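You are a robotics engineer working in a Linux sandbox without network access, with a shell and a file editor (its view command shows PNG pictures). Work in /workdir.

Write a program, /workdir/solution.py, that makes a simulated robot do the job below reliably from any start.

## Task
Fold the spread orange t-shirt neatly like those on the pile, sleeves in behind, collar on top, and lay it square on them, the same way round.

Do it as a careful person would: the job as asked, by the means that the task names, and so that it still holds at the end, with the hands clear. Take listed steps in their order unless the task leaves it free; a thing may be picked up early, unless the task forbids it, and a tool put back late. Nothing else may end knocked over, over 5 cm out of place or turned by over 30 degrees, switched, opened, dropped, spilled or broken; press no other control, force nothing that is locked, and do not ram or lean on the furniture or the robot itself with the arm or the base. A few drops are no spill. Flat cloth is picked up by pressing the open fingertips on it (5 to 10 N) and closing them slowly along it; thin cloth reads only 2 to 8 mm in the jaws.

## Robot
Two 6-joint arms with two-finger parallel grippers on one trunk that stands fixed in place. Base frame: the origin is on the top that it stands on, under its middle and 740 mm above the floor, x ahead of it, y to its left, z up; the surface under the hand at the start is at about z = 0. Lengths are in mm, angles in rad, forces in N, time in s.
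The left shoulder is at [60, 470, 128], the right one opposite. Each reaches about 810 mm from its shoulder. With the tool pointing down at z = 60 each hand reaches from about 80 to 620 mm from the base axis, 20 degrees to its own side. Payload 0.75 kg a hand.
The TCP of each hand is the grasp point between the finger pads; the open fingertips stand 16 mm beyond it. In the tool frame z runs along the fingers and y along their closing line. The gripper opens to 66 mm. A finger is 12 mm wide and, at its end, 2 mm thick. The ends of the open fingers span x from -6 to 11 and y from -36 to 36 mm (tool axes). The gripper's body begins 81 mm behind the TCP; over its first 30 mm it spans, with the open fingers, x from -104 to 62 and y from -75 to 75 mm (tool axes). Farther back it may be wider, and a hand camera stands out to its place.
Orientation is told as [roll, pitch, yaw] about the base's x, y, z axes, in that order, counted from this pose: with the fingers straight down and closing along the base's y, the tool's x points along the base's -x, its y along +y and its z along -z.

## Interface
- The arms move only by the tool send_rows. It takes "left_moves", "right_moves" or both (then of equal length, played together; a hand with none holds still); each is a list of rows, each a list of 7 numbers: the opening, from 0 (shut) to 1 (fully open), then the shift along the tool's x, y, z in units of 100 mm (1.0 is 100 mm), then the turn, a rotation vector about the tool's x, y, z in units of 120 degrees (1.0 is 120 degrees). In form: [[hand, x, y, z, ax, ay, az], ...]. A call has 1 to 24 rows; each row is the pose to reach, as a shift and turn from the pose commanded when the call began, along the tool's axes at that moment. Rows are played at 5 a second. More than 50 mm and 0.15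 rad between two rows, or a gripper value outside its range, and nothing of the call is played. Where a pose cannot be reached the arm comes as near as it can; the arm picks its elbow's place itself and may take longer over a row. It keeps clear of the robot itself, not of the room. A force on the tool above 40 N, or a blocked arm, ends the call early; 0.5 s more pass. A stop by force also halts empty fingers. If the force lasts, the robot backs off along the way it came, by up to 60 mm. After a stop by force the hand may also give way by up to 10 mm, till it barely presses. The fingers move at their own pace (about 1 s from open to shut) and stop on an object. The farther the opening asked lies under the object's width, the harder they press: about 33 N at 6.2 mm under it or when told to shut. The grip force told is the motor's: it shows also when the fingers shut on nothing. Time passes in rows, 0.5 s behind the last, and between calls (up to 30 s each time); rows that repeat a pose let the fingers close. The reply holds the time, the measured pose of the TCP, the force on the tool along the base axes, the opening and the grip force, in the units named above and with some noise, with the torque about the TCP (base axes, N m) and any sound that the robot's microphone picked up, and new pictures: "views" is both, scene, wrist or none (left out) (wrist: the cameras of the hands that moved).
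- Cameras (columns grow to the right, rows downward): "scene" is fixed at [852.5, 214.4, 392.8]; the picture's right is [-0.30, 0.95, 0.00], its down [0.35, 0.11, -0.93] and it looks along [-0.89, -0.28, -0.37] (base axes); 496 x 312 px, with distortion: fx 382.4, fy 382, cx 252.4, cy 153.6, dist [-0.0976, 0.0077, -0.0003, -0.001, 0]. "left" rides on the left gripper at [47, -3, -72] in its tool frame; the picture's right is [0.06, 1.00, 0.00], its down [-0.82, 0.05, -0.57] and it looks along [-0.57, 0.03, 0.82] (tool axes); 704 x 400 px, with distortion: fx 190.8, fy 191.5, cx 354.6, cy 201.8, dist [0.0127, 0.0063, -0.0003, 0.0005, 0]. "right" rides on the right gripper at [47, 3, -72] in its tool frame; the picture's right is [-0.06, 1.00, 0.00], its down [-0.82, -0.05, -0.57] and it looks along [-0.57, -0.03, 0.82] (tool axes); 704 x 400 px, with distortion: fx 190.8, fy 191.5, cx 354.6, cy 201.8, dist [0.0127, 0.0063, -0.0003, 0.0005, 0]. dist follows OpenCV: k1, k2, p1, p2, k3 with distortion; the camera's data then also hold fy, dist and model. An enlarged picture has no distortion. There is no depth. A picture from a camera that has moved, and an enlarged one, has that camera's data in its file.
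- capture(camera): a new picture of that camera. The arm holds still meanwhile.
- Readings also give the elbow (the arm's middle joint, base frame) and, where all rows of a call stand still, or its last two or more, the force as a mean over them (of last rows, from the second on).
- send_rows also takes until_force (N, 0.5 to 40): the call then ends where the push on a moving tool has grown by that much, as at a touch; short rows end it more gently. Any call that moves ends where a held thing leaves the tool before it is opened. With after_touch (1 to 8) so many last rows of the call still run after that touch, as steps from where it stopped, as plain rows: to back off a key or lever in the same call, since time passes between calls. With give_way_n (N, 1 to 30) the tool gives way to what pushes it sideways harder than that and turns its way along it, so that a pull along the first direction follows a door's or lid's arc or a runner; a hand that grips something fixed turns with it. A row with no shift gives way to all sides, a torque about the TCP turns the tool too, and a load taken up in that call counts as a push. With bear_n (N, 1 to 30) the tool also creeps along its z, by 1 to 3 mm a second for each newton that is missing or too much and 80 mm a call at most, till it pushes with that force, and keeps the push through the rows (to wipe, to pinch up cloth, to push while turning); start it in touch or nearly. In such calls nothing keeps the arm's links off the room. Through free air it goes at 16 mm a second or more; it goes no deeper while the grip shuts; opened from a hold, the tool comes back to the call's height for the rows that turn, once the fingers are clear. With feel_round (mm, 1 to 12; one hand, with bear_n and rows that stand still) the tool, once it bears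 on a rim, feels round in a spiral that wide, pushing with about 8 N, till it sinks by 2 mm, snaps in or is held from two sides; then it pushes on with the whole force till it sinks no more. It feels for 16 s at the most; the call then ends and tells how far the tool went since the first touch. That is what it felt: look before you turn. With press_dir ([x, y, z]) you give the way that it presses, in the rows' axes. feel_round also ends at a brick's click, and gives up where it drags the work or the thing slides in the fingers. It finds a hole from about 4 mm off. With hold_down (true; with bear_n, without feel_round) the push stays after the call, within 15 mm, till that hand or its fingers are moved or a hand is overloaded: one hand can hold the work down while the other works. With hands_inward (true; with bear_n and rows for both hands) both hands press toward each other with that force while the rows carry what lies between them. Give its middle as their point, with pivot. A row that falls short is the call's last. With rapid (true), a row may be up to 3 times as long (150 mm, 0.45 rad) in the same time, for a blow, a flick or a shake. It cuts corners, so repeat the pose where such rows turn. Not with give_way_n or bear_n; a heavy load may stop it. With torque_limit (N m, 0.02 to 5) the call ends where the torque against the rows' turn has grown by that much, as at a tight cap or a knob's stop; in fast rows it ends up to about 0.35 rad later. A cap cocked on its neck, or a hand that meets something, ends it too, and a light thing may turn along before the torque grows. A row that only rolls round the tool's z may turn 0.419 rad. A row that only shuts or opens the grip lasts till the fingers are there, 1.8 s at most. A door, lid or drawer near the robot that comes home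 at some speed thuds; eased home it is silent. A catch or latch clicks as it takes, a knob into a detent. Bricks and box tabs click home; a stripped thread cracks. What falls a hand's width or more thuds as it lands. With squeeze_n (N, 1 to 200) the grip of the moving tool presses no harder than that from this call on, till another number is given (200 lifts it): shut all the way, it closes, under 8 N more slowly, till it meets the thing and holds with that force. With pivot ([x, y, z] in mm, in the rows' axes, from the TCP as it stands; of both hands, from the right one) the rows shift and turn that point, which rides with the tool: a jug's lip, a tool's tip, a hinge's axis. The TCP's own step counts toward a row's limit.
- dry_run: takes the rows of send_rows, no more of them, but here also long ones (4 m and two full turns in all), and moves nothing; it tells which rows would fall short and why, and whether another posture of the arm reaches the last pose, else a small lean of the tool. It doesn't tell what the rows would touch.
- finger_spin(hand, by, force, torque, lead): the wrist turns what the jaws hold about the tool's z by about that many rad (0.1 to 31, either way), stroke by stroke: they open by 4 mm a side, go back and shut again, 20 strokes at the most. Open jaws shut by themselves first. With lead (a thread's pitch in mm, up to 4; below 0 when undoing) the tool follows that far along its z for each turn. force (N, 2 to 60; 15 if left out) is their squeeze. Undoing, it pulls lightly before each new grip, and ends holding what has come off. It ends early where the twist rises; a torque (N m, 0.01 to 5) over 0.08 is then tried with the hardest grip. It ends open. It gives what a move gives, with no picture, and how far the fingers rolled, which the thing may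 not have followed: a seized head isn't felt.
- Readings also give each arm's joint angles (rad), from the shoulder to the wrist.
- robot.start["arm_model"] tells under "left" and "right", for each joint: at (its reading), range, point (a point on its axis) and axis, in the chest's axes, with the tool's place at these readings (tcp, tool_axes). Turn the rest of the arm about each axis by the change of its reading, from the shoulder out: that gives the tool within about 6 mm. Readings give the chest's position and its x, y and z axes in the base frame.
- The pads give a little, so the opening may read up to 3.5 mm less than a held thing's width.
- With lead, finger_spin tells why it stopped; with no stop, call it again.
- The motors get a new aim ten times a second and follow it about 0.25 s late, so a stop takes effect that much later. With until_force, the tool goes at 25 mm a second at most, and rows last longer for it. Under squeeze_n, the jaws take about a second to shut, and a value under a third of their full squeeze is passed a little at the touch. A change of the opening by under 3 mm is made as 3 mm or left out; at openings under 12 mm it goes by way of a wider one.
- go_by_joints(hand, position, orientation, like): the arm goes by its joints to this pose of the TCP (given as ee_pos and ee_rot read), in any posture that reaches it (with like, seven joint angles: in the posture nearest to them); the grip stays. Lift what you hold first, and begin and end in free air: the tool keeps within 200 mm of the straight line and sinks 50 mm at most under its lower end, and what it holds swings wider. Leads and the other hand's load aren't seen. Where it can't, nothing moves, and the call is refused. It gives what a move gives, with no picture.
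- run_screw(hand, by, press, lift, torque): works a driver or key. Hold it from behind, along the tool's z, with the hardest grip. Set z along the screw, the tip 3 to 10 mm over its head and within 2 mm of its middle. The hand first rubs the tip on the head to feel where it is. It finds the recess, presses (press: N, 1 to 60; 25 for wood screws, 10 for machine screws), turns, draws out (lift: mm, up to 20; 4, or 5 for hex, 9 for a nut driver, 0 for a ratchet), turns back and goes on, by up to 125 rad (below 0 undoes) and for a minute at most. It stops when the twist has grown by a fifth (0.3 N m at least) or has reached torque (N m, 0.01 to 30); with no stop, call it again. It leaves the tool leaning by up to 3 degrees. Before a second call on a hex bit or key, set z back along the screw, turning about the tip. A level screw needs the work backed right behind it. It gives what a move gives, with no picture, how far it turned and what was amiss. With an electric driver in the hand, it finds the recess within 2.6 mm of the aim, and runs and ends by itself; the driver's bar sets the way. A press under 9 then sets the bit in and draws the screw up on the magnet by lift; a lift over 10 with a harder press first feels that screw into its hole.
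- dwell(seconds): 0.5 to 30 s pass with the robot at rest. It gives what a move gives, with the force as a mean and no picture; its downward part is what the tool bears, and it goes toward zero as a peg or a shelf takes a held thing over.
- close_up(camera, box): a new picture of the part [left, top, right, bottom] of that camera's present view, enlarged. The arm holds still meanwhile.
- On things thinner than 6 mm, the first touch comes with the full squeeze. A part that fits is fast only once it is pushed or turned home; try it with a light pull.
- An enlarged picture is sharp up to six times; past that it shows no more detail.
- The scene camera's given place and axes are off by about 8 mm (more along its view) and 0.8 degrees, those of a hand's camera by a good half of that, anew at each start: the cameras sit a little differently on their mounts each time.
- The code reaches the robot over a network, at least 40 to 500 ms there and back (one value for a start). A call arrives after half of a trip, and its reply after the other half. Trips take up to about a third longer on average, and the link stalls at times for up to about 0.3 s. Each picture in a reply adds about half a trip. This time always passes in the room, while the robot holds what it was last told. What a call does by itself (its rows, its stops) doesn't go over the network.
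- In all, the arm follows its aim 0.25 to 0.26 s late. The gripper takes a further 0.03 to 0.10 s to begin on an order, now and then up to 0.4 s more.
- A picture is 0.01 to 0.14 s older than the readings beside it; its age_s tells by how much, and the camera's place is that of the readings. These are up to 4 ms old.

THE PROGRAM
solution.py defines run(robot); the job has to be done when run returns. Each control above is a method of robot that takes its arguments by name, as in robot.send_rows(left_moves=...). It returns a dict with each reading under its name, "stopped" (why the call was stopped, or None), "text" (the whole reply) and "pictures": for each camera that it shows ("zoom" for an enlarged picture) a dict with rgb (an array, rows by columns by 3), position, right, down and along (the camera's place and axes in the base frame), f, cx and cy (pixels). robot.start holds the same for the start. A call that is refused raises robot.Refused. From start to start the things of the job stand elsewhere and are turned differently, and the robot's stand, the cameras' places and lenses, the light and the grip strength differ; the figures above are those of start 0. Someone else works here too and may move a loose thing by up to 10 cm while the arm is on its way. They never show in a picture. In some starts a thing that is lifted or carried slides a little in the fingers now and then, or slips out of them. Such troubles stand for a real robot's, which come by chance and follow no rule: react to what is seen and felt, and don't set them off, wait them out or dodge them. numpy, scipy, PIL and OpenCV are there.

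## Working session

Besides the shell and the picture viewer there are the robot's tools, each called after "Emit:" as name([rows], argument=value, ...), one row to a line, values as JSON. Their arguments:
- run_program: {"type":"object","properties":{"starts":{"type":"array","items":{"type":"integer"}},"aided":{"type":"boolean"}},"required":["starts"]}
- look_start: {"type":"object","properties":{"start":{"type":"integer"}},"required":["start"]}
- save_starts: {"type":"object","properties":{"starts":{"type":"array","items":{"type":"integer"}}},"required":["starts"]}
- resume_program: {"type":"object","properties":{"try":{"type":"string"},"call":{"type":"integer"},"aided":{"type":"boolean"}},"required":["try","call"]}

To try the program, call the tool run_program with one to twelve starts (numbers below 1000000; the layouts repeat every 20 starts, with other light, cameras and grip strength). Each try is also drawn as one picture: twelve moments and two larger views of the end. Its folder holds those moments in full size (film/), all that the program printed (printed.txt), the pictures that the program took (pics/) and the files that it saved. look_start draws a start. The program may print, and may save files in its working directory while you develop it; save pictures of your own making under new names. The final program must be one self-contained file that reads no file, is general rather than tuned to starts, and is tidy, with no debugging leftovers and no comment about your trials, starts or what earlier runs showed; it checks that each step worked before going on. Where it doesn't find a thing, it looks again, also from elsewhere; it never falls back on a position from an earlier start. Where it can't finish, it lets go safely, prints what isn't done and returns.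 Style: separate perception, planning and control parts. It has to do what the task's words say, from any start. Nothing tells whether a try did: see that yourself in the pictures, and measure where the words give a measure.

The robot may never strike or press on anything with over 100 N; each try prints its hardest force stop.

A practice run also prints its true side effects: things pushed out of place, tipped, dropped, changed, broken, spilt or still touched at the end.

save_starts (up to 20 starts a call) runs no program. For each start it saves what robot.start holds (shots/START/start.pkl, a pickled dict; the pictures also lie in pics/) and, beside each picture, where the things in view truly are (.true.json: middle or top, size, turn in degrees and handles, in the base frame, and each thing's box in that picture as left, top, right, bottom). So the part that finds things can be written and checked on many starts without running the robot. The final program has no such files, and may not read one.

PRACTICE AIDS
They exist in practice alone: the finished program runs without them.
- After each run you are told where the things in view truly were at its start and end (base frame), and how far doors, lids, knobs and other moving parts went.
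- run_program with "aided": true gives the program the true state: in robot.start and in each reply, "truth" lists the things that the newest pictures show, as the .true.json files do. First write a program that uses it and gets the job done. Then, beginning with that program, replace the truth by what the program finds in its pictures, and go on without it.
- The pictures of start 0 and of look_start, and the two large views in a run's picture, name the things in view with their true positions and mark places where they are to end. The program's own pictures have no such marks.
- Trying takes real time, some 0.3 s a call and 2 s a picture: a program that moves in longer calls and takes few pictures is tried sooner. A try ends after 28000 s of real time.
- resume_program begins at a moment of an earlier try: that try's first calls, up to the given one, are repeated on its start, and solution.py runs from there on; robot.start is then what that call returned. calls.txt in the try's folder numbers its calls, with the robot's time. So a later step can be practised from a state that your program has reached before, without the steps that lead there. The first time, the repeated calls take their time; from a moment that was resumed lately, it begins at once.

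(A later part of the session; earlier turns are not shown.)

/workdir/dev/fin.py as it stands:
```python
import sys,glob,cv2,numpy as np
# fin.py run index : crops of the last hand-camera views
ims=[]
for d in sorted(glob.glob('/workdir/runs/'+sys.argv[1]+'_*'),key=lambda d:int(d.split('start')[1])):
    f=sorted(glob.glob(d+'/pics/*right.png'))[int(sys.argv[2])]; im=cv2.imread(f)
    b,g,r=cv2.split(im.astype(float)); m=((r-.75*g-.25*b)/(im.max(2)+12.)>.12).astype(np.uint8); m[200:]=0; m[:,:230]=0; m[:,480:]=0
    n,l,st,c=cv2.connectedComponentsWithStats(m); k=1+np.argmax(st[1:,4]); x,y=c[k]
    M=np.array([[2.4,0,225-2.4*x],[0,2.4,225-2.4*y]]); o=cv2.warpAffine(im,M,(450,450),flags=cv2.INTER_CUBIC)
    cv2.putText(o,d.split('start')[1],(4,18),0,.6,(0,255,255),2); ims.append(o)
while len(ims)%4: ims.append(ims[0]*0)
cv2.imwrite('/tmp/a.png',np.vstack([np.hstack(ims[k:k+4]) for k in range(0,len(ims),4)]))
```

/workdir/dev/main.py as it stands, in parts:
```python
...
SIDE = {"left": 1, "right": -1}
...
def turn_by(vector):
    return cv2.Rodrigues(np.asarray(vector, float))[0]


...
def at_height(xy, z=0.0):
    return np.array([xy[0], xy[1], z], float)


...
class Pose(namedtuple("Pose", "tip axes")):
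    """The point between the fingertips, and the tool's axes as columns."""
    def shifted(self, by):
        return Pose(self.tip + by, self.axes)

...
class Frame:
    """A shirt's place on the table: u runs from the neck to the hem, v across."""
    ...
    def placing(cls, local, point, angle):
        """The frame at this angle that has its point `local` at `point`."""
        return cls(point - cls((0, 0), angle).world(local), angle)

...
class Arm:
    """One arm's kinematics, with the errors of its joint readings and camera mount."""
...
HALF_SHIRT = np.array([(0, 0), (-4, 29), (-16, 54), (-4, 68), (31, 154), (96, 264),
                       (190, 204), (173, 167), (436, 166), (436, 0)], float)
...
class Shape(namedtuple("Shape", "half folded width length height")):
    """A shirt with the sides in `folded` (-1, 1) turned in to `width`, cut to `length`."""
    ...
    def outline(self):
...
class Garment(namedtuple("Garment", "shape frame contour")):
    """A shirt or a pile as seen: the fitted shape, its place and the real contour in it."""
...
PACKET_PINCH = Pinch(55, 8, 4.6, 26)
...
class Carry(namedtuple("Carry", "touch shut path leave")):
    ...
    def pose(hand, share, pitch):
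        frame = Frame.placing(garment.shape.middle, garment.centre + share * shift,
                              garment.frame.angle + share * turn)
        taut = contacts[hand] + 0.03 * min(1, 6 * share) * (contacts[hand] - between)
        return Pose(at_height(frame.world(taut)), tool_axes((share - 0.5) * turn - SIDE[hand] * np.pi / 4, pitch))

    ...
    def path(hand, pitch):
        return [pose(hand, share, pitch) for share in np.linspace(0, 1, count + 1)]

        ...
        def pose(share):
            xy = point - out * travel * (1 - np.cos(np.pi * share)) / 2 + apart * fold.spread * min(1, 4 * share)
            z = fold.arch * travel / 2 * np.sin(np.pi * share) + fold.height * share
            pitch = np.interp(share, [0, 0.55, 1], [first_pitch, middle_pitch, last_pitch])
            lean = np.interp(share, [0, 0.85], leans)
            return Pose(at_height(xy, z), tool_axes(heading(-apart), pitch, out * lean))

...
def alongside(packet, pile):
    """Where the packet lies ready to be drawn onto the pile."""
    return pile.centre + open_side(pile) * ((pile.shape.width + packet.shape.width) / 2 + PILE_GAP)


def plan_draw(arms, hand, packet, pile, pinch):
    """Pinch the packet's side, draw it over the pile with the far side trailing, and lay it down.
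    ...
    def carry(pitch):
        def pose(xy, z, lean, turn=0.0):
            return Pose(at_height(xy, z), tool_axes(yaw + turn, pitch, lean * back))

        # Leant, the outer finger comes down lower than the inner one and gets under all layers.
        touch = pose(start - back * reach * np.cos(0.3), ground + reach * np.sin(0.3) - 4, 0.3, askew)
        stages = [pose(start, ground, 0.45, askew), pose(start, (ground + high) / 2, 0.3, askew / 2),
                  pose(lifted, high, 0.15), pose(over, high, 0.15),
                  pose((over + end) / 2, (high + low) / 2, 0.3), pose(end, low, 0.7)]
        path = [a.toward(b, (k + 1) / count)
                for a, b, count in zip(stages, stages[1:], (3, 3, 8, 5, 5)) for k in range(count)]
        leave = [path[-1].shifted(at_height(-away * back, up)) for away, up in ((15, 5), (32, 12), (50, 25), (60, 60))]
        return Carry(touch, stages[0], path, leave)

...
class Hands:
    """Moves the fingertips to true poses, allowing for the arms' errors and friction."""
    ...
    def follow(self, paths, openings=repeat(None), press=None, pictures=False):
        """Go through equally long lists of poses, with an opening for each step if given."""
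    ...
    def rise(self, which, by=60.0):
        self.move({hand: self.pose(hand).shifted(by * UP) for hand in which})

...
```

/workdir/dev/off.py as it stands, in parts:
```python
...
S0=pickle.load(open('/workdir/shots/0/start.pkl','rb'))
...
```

View /tmp/a.png

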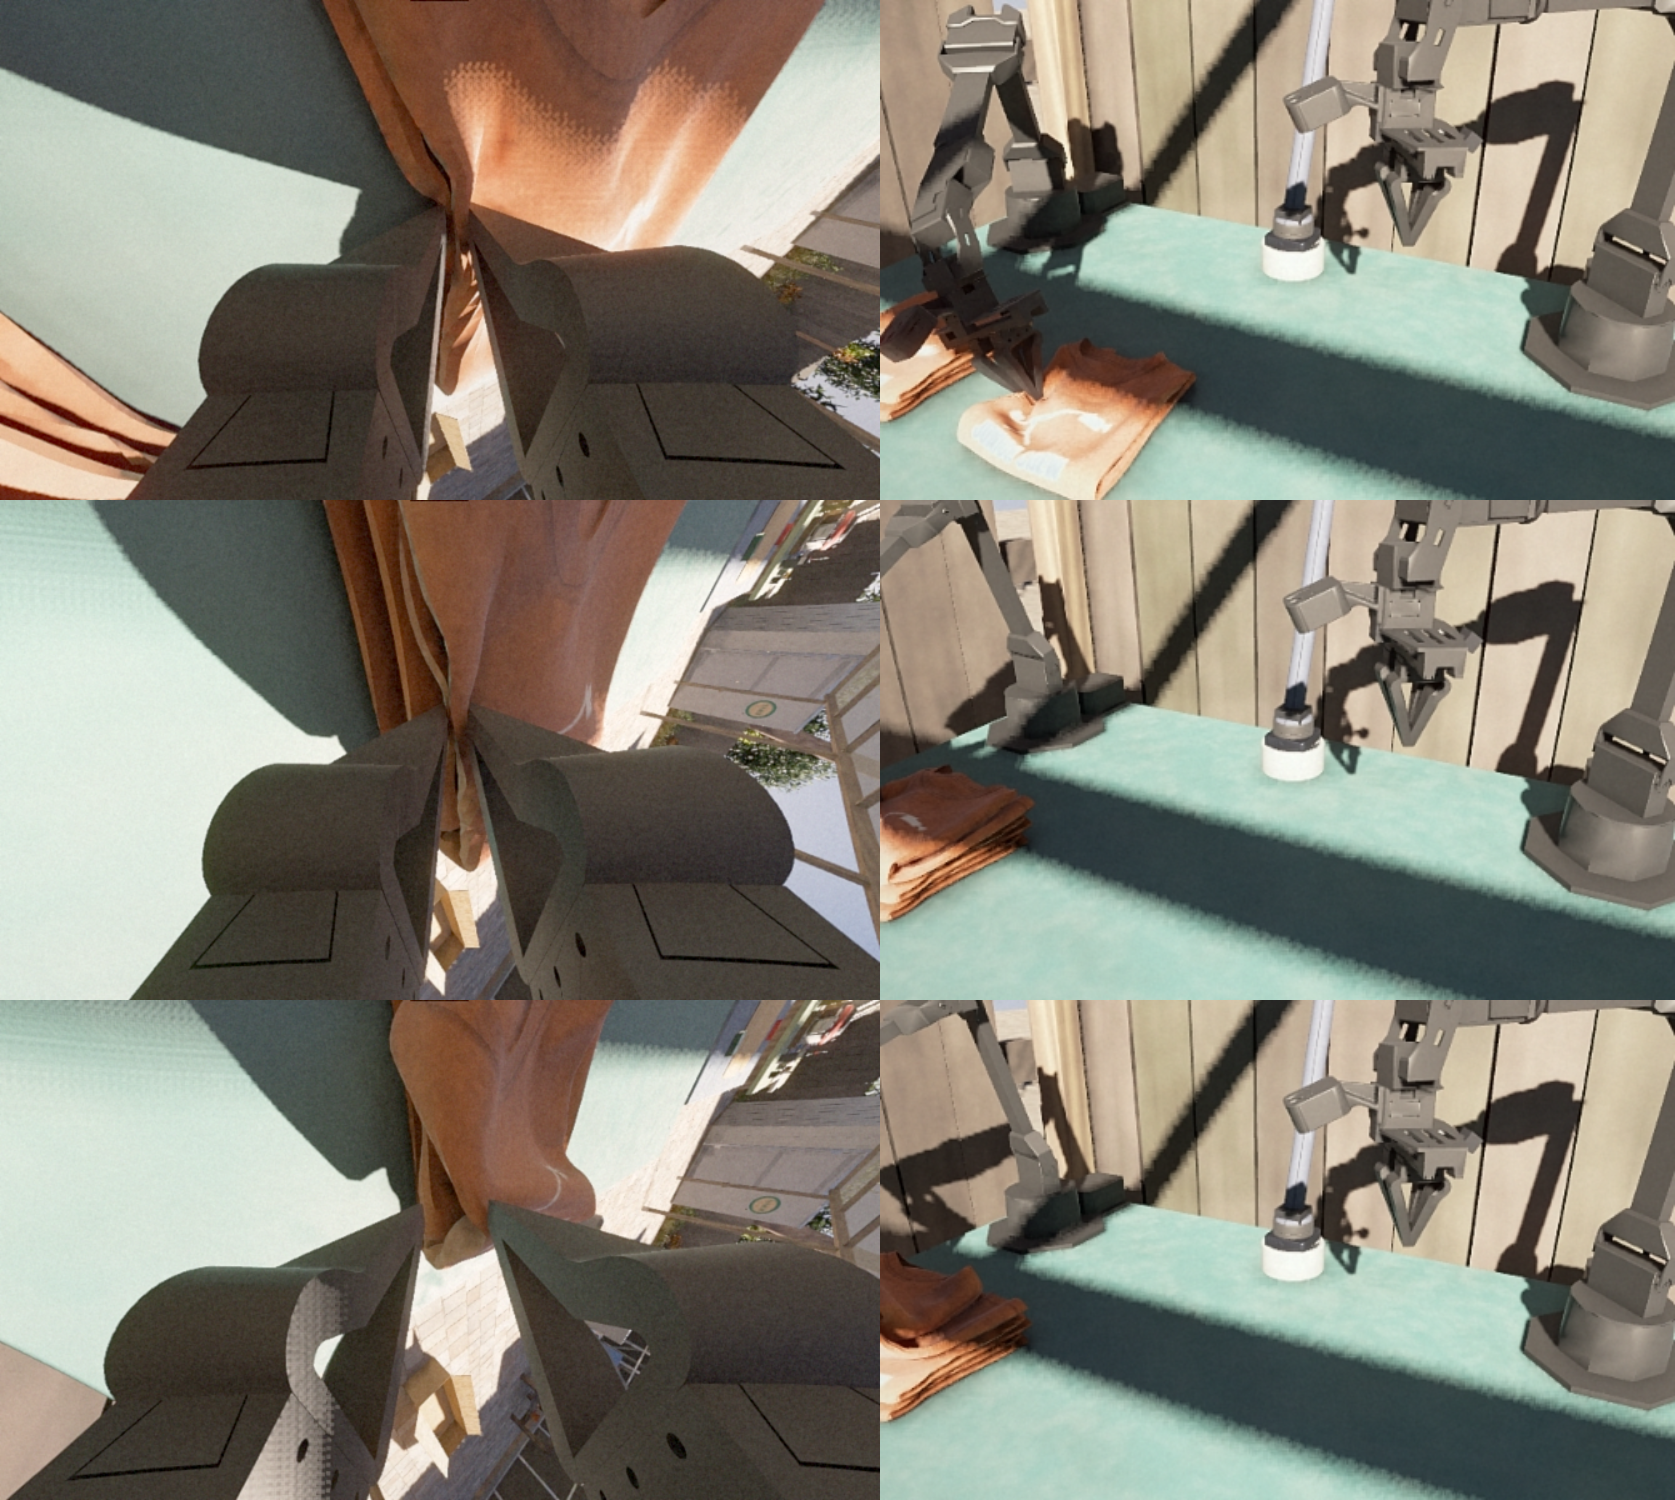

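```bash
cd /workdir; cat > dev/mkprobe.sh <<'E'
#!/bin/sh
# mkprobe.sh < body : main.py with another run()
{ cat /workdir/dev/main.py; echo; cat; } > /workdir/solution.py
E
chmod +x dev/mkprobe.sh; cat > dev/last.py <<'E'
import cv2,glob,numpy as np,sys
d=sorted(glob.glob('/workdir/runs/*'))[-1]; ims=[]
for f in sorted(glob.glob(d+'/pics/*right.png')):
    a=cv2.imread(f)[20:260,202:502]; a=cv2.resize(np.uint8(255*(a/255.)**.7),None,fx=1.8,fy=1.8,interpolation=cv2.INTER_CUBIC); cv2.putText(a,f[-13:-10],(4,18),0,.6,(0,0,255),2); ims.append(a)
while len(ims)%3: ims.append(ims[0]*0)
cv2.imwrite('/tmp/a.png',np.vstack([np.hstack(ims[k:k+3]) for k in range(0,len(ims),3)]))
E
dev/mkprobe.sh <<'E'
def run(robot):
    h = Hands(robot); p = h.pose("right"); back = np.array([0., 1.])
    for o in (26, 36, 48, 62):
        h.follow({"right": [p] * 4}, repeat(o), pictures=True)
    for away, up in ((15, 5), (32, 12)):
        h.follow({"right": [p.shifted(at_height(-away * back, up))] * 2}, pictures=True)
E
```

```text
(no output)
```

Emit:
resume_program(try="074_start482089", call=63)

```text
start 482089: the program ran to its end; ended at 206 s after 6 calls; force stops 0; side effects: crew tee is still touched; picture: runs/078_start482089/film.png
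truly, at the start (base frame, mm): orange t-shirt middle [331.0, 111.0, 2.0], its own corners (two of the hem, then the upper outer ends) [[539.0, 306.0, 2.0], [582.0, -24.0, 2.0], [250.0, -154.0, 3.0], [185.0, 347.0, 3.0]], the middle of its top edge [130.0, 85.0, 2.0], 100% lying open; folded orange t-shirt middle [437.0, -297.0, 31.0], turned 91.0 degrees; folded orange t-shirt middle [439.0, -300.0, 10.0], turned 89.0 degrees
truly, at the end (base frame, mm): orange t-shirt middle [446.0, -302.0, 57.0], its own corners (two of the hem, then the upper outer ends) [[341.0, -330.0, 55.0], [344.0, -265.0, 50.0], [432.0, -328.0, 59.0], [464.0, -315.0, 47.0]], the middle of its top edge [342.0, -316.0, 59.0], 25% lying open; folded orange t-shirt middle [437.0, -297.0, 31.0], turned 91.0 degrees; folded orange t-shirt middle [439.0, -300.0, 10.0], turned 89.0 degrees
```

```bash
cd /workdir; cp dev/main.py solution.py; python3 dev/last.py
```

```text
(no output)
```

View /tmp/a.png

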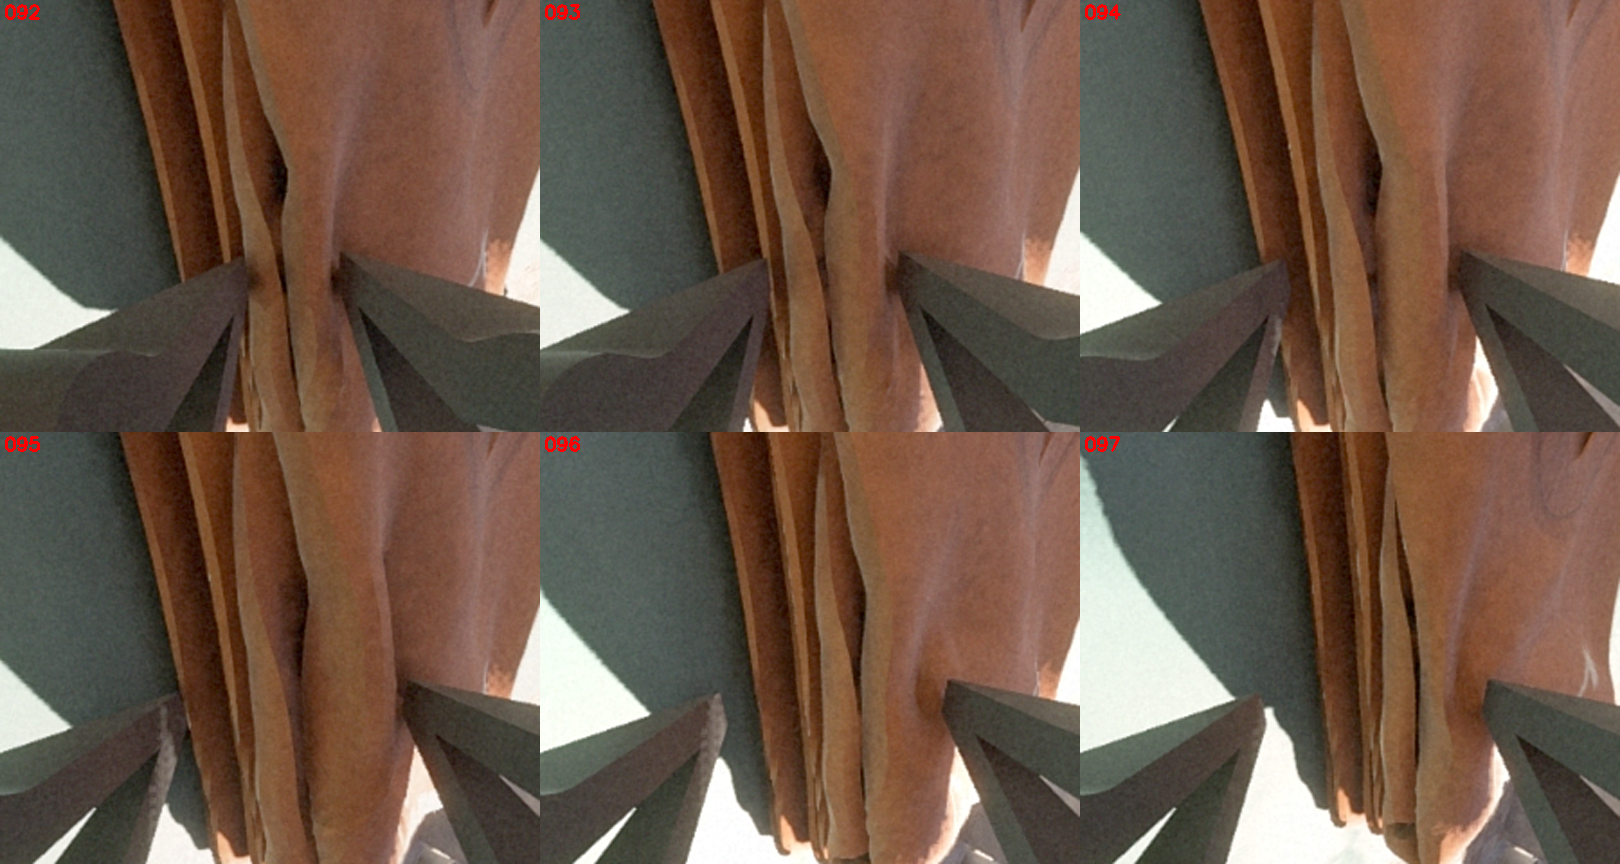

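```bash
cd /workdir; cat > dev/rel.sh <<'X'
#!/bin/sh
/workdir/dev/mkprobe.sh <<E
def run(robot):
    h = Hands(robot); p = h.pose("right"); back = np.array([0., 1.])
    rows = $1
    h.follow({"right": [p.shifted(at_height(-a * back, u)) for a, u, _ in rows]}, [o for _, _, o in rows], pictures=True)
    h.rise(["right"], 100)
E
X
chmod +x dev/rel.sh; dev/rel.sh "[(0,0,26)]*5+[(15,5,26),(32,12,26),(50,25,26),(60,60,26)]"
```

```text
(no output)
```

Emit:
resume_program(try="074_start482089", call=63)

```text
start 482089: the program ran to its end; ended at 200 s after 2 calls; force stops 0; side effects: crew tee is still touched; picture: runs/079_start482089/film.png
truly, at the start (base frame, mm): orange t-shirt middle [331.0, 111.0, 2.0], its own corners (two of the hem, then the upper outer ends) [[539.0, 306.0, 2.0], [582.0, -24.0, 2.0], [250.0, -154.0, 3.0], [185.0, 347.0, 3.0]], the middle of its top edge [130.0, 85.0, 2.0], 100% lying open; folded orange t-shirt middle [437.0, -297.0, 31.0], turned 91.0 degrees; folded orange t-shirt middle [439.0, -300.0, 10.0], turned 89.0 degrees
truly, at the end (base frame, mm): orange t-shirt middle [435.0, -368.0, 90.0], its own corners (two of the hem, then the upper outer ends) [[337.0, -342.0, 59.0], [364.0, -276.0, 55.0], [419.0, -401.0, 96.0], [441.0, -388.0, 53.0]], the middle of its top edge [362.0, -400.0, 86.0], 22% lying open; folded orange t-shirt middle [437.0, -297.0, 31.0], turned 91.0 degrees; folded orange t-shirt middle [439.0, -300.0, 10.0], turned 89.0 degrees
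```

```bash
cd /workdir; dev/rel.sh "[(0,0,45)]*5+[(15,5,45),(32,12,45),(50,25,45),(60,60,45)]"
```

```text
(no output)
```

Emit:
resume_program(try="074_start482089", call=63)

```text
start 482089: the program ran to its end; ended at 201 s after 2 calls; force stops 0; side effects: crew tee is still touched; picture: runs/080_start482089/film.png
truly, at the start (base frame, mm): orange t-shirt middle [331.0, 111.0, 2.0], its own corners (two of the hem, then the upper outer ends) [[539.0, 306.0, 2.0], [582.0, -24.0, 2.0], [250.0, -154.0, 3.0], [185.0, 347.0, 3.0]], the middle of its top edge [130.0, 85.0, 2.0], 100% lying open; folded orange t-shirt middle [437.0, -297.0, 31.0], turned 91.0 degrees; folded orange t-shirt middle [439.0, -300.0, 10.0], turned 89.0 degrees
truly, at the end (base frame, mm): orange t-shirt middle [433.0, -369.0, 94.0], its own corners (two of the hem, then the upper outer ends) [[337.0, -342.0, 63.0], [365.0, -277.0, 55.0], [418.0, -404.0, 105.0], [434.0, -391.0, 57.0]], the middle of its top edge [363.0, -411.0, 91.0], 22% lying open; folded orange t-shirt middle [437.0, -297.0, 31.0], turned 91.0 degrees; folded orange t-shirt middle [439.0, -300.0, 10.0], turned 89.0 degrees
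```

```bash
cd /workdir; dev/rel.sh "[(0,0,26)]*5+[(10,12,26),(22,26,26),(35,42,26),(50,60,26)]"
```

```text
(no output)
```

Emit:
resume_program(try="074_start482089", call=63)

```text
start 482089: the program ran to its end; ended at 200 s after 2 calls; force stops 0; side effects: crew tee is still touched; picture: runs/081_start482089/film.png
truly, at the start (base frame, mm): orange t-shirt middle [331.0, 111.0, 2.0], its own corners (two of the hem, then the upper outer ends) [[539.0, 306.0, 2.0], [582.0, -24.0, 2.0], [250.0, -154.0, 3.0], [185.0, 347.0, 3.0]], the middle of its top edge [130.0, 85.0, 2.0], 100% lying open; folded orange t-shirt middle [437.0, -297.0, 31.0], turned 91.0 degrees; folded orange t-shirt middle [439.0, -300.0, 10.0], turned 89.0 degrees
truly, at the end (base frame, mm): orange t-shirt middle [434.0, -360.0, 91.0], its own corners (two of the hem, then the upper outer ends) [[341.0, -343.0, 63.0], [360.0, -275.0, 55.0], [417.0, -393.0, 97.0], [441.0, -384.0, 52.0]], the middle of its top edge [356.0, -395.0, 93.0], 22% lying open; folded orange t-shirt middle [437.0, -297.0, 31.0], turned 91.0 degrees; folded orange t-shirt middle [439.0, -300.0, 10.0], turned 89.0 degrees
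```

```bash
cd /workdir; dev/rel.sh "[(0,0,26)]*3+[(0,4,40),(0,8,54),(0,11,62),(0,11,62),(15,14,62),(32,20,62),(50,32,62),(60,65,62)]"
```

```text
(no output)
```

Emit:
resume_program(try="074_start482089", call=63)

```text
start 482089: the program ran to its end; ended at 201 s after 2 calls; force stops 0; side effects: crew tee is still touched; picture: runs/082_start482089/film.png
truly, at the start (base frame, mm): orange t-shirt middle [331.0, 111.0, 2.0], its own corners (two of the hem, then the upper outer ends) [[539.0, 306.0, 2.0], [582.0, -24.0, 2.0], [250.0, -154.0, 3.0], [185.0, 347.0, 3.0]], the middle of its top edge [130.0, 85.0, 2.0], 100% lying open; folded orange t-shirt middle [437.0, -297.0, 31.0], turned 91.0 degrees; folded orange t-shirt middle [439.0, -300.0, 10.0], turned 89.0 degrees
truly, at the end (base frame, mm): orange t-shirt middle [431.0, -368.0, 101.0], its own corners (two of the hem, then the upper outer ends) [[338.0, -345.0, 62.0], [365.0, -280.0, 54.0], [405.0, -402.0, 101.0], [430.0, -393.0, 69.0]], the middle of its top edge [361.0, -416.0, 103.0], 20% lying open; folded orange t-shirt middle [437.0, -297.0, 31.0], turned 91.0 degrees; folded orange t-shirt middle [439.0, -300.0, 10.0], turned 89.0 degrees
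```

```bash
cd /workdir; cp dev/main.py solution.py
```

```text
(no output)
```

```bash
cd /workdir; cat > dev/rel.sh <<'X'
#!/bin/sh
/workdir/dev/mkprobe.sh <<E
def run(robot):
    h = Hands(robot); p = h.pose("right"); back = np.array([0., 1.])
    for rows in $1:
        h.follow({"right": [Pose(p.tip + at_height(-a * back, u), turn_by([l - 0.7, 0, 0]) @ p.axes) for a, u, l, _ in rows]}, [r[3] for r in rows], pictures=True)
E
X
dev/rel.sh "[[(0,0,.7,26)]*4+[(0,5,.5,26),(0,10,.3,26),(0,15,.1,26),(0,20,0,26)],[(0,35,0,26),(0,50,0,26)],[(0,80,0,26)],[(0,110,0,26)],[(0,150,0,26)],[(0,200,0,26)]]"
```

```text
(no output)
```

Emit:
resume_program(try="074_start482089", call=63)

```text
start 482089: the program ran to its end; ended at 206 s after 6 calls; force stops 0; side effects: none; picture: runs/083_start482089/film.png
truly, at the start (base frame, mm): orange t-shirt middle [331.0, 111.0, 2.0], its own corners (two of the hem, then the upper outer ends) [[539.0, 306.0, 2.0], [582.0, -24.0, 2.0], [250.0, -154.0, 3.0], [185.0, 347.0, 3.0]], the middle of its top edge [130.0, 85.0, 2.0], 100% lying open; folded orange t-shirt middle [437.0, -297.0, 31.0], turned 91.0 degrees; folded orange t-shirt middle [439.0, -300.0, 10.0], turned 89.0 degrees
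truly, at the end (base frame, mm): orange t-shirt middle [446.0, -300.0, 55.0], its own corners (two of the hem, then the upper outer ends) [[341.0, -329.0, 55.0], [344.0, -264.0, 51.0], [432.0, -327.0, 58.0], [464.0, -315.0, 47.0]], the middle of its top edge [342.0, -315.0, 57.0], 26% lying open; folded orange t-shirt middle [437.0, -297.0, 31.0], turned 91.0 degrees; folded orange t-shirt middle [439.0, -300.0, 10.0], turned 89.0 degrees
```

```bash
cd /workdir; python3 dev/last.py; cp /tmp/a.png /tmp/a1.png; dev/rel.sh "[[(0,0,.7,26)]*4+[(-5,10,.7,26),(-10,25,.7,26)],[(-30,45,.7,26)],[(-60,55,.7,26)],[(-60,90,.7,26)],[(-60,130,.7,26)],[(-60,200,.7,26)]]"
```

```text
(no output)
```

Emit:
resume_program(try="074_start482089", call=63)

```text
start 482089: the program ran to its end; ended at 205 s after 6 calls; force stops 0; side effects: crew tee is still touched; picture: runs/084_start482089/film.png
truly, at the start (base frame, mm): orange t-shirt middle [331.0, 111.0, 2.0], its own corners (two of the hem, then the upper outer ends) [[539.0, 306.0, 2.0], [582.0, -24.0, 2.0], [250.0, -154.0, 3.0], [185.0, 347.0, 3.0]], the middle of its top edge [130.0, 85.0, 2.0], 100% lying open; folded orange t-shirt middle [437.0, -297.0, 31.0], turned 91.0 degrees; folded orange t-shirt middle [439.0, -300.0, 10.0], turned 89.0 degrees
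truly, at the end (base frame, mm): orange t-shirt middle [427.0, -288.0, 119.0], its own corners (two of the hem, then the upper outer ends) [[342.0, -336.0, 52.0], [344.0, -261.0, 54.0], [409.0, -308.0, 127.0], [444.0, -307.0, 100.0]], the middle of its top edge [415.0, -363.0, 128.0], 17% lying open; folded orange t-shirt middle [437.0, -297.0, 31.0], turned 91.0 degrees; folded orange t-shirt middle [439.0, -300.0, 10.0], turned 89.0 degrees
```

```bash
cd /workdir; cp dev/main.py solution.py; python3 dev/last.py; python3 -c "
import cv2,numpy as np
cv2.imwrite('/tmp/a.png',cv2.resize(np.vstack([cv2.imread('/tmp/a1.png'),cv2.imread('/tmp/a.png')]),None,fx=.8,fy=.8,interpolation=cv2.INTER_AREA))"
```

```text
(no output)
```

View /tmp/a.png

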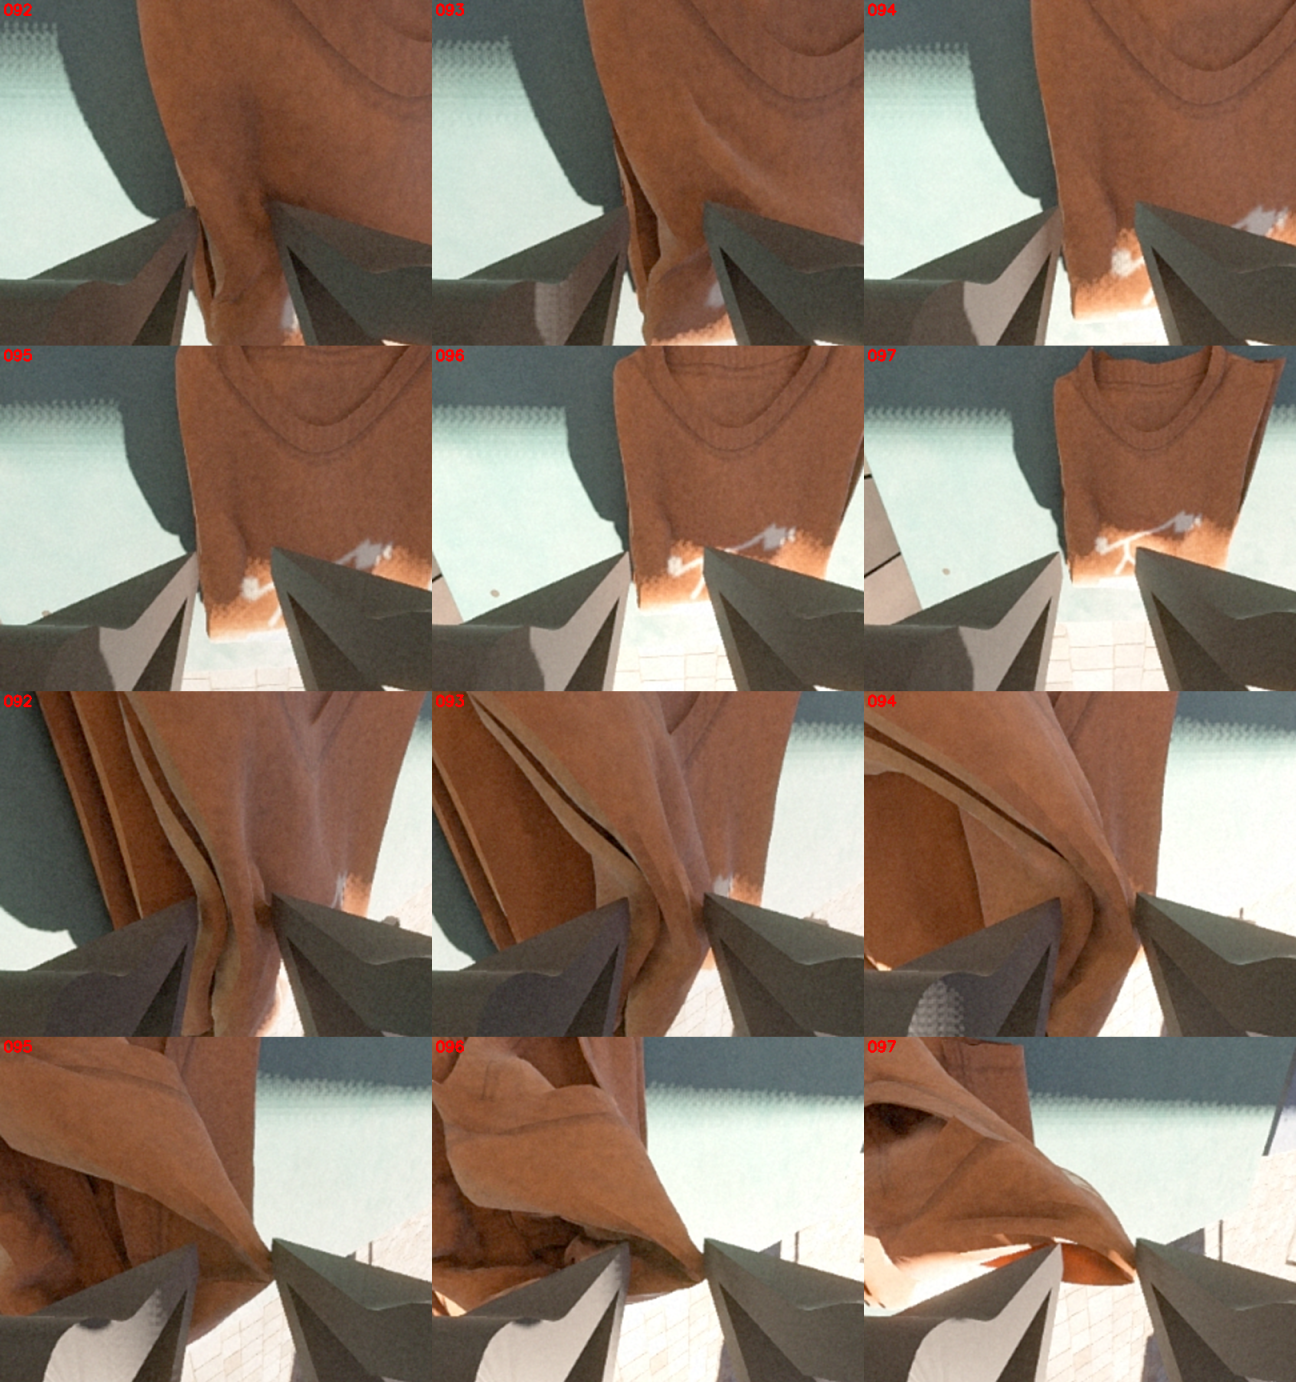

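```bash
cd /workdir; for s in 159542 593270 604451 937994; do echo $s; sed -n 58,67p runs/074_start$s/calls.txt | cut -c1-12 | tr '\n' ';'; echo; done; dev/rel.sh "[[(0,0,.7,26)]*5+[(10,4,.6,26),(16,10,.4,26),(16,16,.2,26),(12,24,0,26),(12,45,0,26),(12,70,0,26),(12,95,0,26)],[(0,200,0,26)]*2]"
```

```text
159542
58 172.7 s s;59 176.0 s s;60 177.7 s s;61 179.2 s s;62 183.3 s s;63 185.8 s s;64 188.5 s s;65 192.5 s s;66 196.2 s s;67 197.7 s s;
593270
58 166.5 s s;59 169.8 s s;60 171.6 s s;61 173.1 s s;62 177.1 s s;63 179.7 s s;64 182.3 s s;65 186.1 s s;66 189.6 s s;67 191.1 s s;
604451
58 161.0 s s;59 164.2 s s;60 165.7 s s;61 167.1 s s;62 171.2 s s;63 173.6 s s;64 176.2 s s;65 179.8 s s;66 183.3 s s;67 184.6 s s;
937994
58 172.0 s s;59 175.3 s s;60 177.0 s s;61 178.5 s s;62 182.6 s s;63 185.1 s s;64 187.8 s s;65 192.0 s s;66 195.6 s s;67 197.2 s s;
```

Emit:
resume_program(try="074_start482089", call=63)

```text
start 482089: the program ran to its end; ended at 202 s after 2 calls; force stops 0; side effects: none; picture: runs/085_start482089/film.png
truly, at the start (base frame, mm): orange t-shirt middle [331.0, 111.0, 2.0], its own corners (two of the hem, then the upper outer ends) [[539.0, 306.0, 2.0], [582.0, -24.0, 2.0], [250.0, -154.0, 3.0], [185.0, 347.0, 3.0]], the middle of its top edge [130.0, 85.0, 2.0], 100% lying open; folded orange t-shirt middle [437.0, -297.0, 31.0], turned 91.0 degrees; folded orange t-shirt middle [439.0, -300.0, 10.0], turned 89.0 degrees
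truly, at the end (base frame, mm): orange t-shirt middle [446.0, -300.0, 55.0], its own corners (two of the hem, then the upper outer ends) [[341.0, -329.0, 55.0], [344.0, -264.0, 51.0], [432.0, -327.0, 58.0], [464.0, -315.0, 47.0]], the middle of its top edge [342.0, -315.0, 58.0], 26% lying open; folded orange t-shirt middle [437.0, -297.0, 31.0], turned 91.0 degrees; folded orange t-shirt middle [439.0, -300.0, 10.0], turned 89.0 degrees
```

```bash
cd /workdir; dev/rel.sh "[[(0,0,.7,26)]*5+[(8,4,.55,26),(10,10,.35,26),(10,16,.1,26),(6,24,-.15,26),(6,45,-.15,26),(6,70,-.15,26),(6,95,-.15,26)],[(0,200,0,26)]*2]"
```

```text
(no output)
```

Emit:
resume_program(try="074_start482089", call=63)

```text
start 482089: the program ran to its end; ended at 202 s after 2 calls; force stops 0; side effects: none; picture: runs/086_start482089/film.png
truly, at the start (base frame, mm): orange t-shirt middle [331.0, 111.0, 2.0], its own corners (two of the hem, then the upper outer ends) [[539.0, 306.0, 2.0], [582.0, -24.0, 2.0], [250.0, -154.0, 3.0], [185.0, 347.0, 3.0]], the middle of its top edge [130.0, 85.0, 2.0], 100% lying open; folded orange t-shirt middle [437.0, -297.0, 31.0], turned 91.0 degrees; folded orange t-shirt middle [439.0, -300.0, 10.0], turned 89.0 degrees
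truly, at the end (base frame, mm): orange t-shirt middle [446.0, -300.0, 55.0], its own corners (two of the hem, then the upper outer ends) [[341.0, -329.0, 55.0], [344.0, -264.0, 51.0], [432.0, -327.0, 58.0], [464.0, -315.0, 47.0]], the middle of its top edge [342.0, -315.0, 59.0], 26% lying open; folded orange t-shirt middle [437.0, -297.0, 31.0], turned 91.0 degrees; folded orange t-shirt middle [439.0, -300.0, 10.0], turned 89.0 degrees
```

```bash
cd /workdir; cp dev/main.py solution.py
```

```text
(no output)
```

```bash
cd /workdir/dev; python3 - <<'E'
s=open('main.py').read()
a='''        leave = [path[-1].shifted(at_height(-away * back, up)) for away, up in ((15, 5), (32, 12), (50, 25), (60, 60))]
'''
if s.count(a)==1:
    s=s.replace(a,'''        # Cloth can stay hooked on a leaning fingertip, so the hand turns upright before it rises.
        leave = [pose(end - away * back, low + up, lean) for away, up, lean in
                 ((10, 4, 0.6), (16, 10, 0.4), (16, 16, 0.2), (12, 24, 0), (12, 45, 0), (12, 70, 0), (12, 95, 0))]
''')
    open('main.py','w').write(s)
E
diff main.py main_072.py; python3 - <<'E'
import sys; sys.path.insert(0,'/workdir/dev')
from off import *
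import main_072 as OLD
arms={h:Arm(S0['arm_model'][h],np.array(S0['chest position'])) for h in SIDE}
for c in [(437,-297),(437,-347),(500,-400),(520,-280),(350,-300),(380,-420),(437,300)]:
  for ang in (0.03,.3,-.3):
    sh=Shape(HALF_SHIRT,(-1,1),180,215,34.); pile=Garment(sh,Frame.placing(sh.middle,np.array(c,float),ang),sh.outline())
    pk=Garment(sh,Frame.placing(sh.middle,alongside(pile,pile),ang),sh.outline()); h='left' if c[1]>0 else 'right'; r=[]
    for M in(OLD,main):
        try: r.append(M.plan_draw(arms,h,pk,pile,PACKET_PINCH)[h].shut.axes)
        except Exception as e: r.append(None)
    print(c,ang,[x is not None for x in r], r[0] is not None and r[1] is not None and np.allclose(*r))
E
cd /workdir; cp dev/main.py solution.py; cp dev/main.py dev/main_087.py; awk 'length>120' solution.py | wc -l; python3 dev/fin.py 074 -2; cp /tmp/a.png /tmp/fin074.png
```

```text
703,705c703
<         # Cloth can stay hooked on a leaning fingertip, so the hand turns upright before it rises.
<         leave = [pose(end - away * back, low + up, lean) for away, up, lean in
<                  ((10, 4, 0.6), (16, 10, 0.4), (16, 16, 0.2), (12, 24, 0), (12, 45, 0), (12, 70, 0), (12, 95, 0))]
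---
>         leave = [path[-1].shifted(at_height(-away * back, up)) for away, up in ((15, 5), (32, 12), (50, 25), (60, 60))]
(437, -297) 0.03 [True, True] True
(437, -297) 0.3 [True, True] True
(437, -297) -0.3 [True, True] True
(437, -347) 0.03 [True, True] True
(437, -347) 0.3 [True, True] True
(437, -347) -0.3 [True, True] True
(500, -400) 0.03 [True, True] True
(500, -400) 0.3 [True, True] True
(500, -400) -0.3 [True, True] True
(520, -280) 0.03 [True, True] True
(520, -280) 0.3 [True, True] True
(520, -280) -0.3 [True, True] True
(350, -300) 0.03 [True, True] True
(350, -300) 0.3 [True, True] True
(350, -300) -0.3 [True, True] True
(380, -420) 0.03 [True, True] True
(380, -420) 0.3 [True, True] True
(380, -420) -0.3 [True, True] True
(437, 300) 0.03 [True, True] True
(437, 300) 0.3 [True, True] True
(437, 300) -0.3 [True, True] True
0
```

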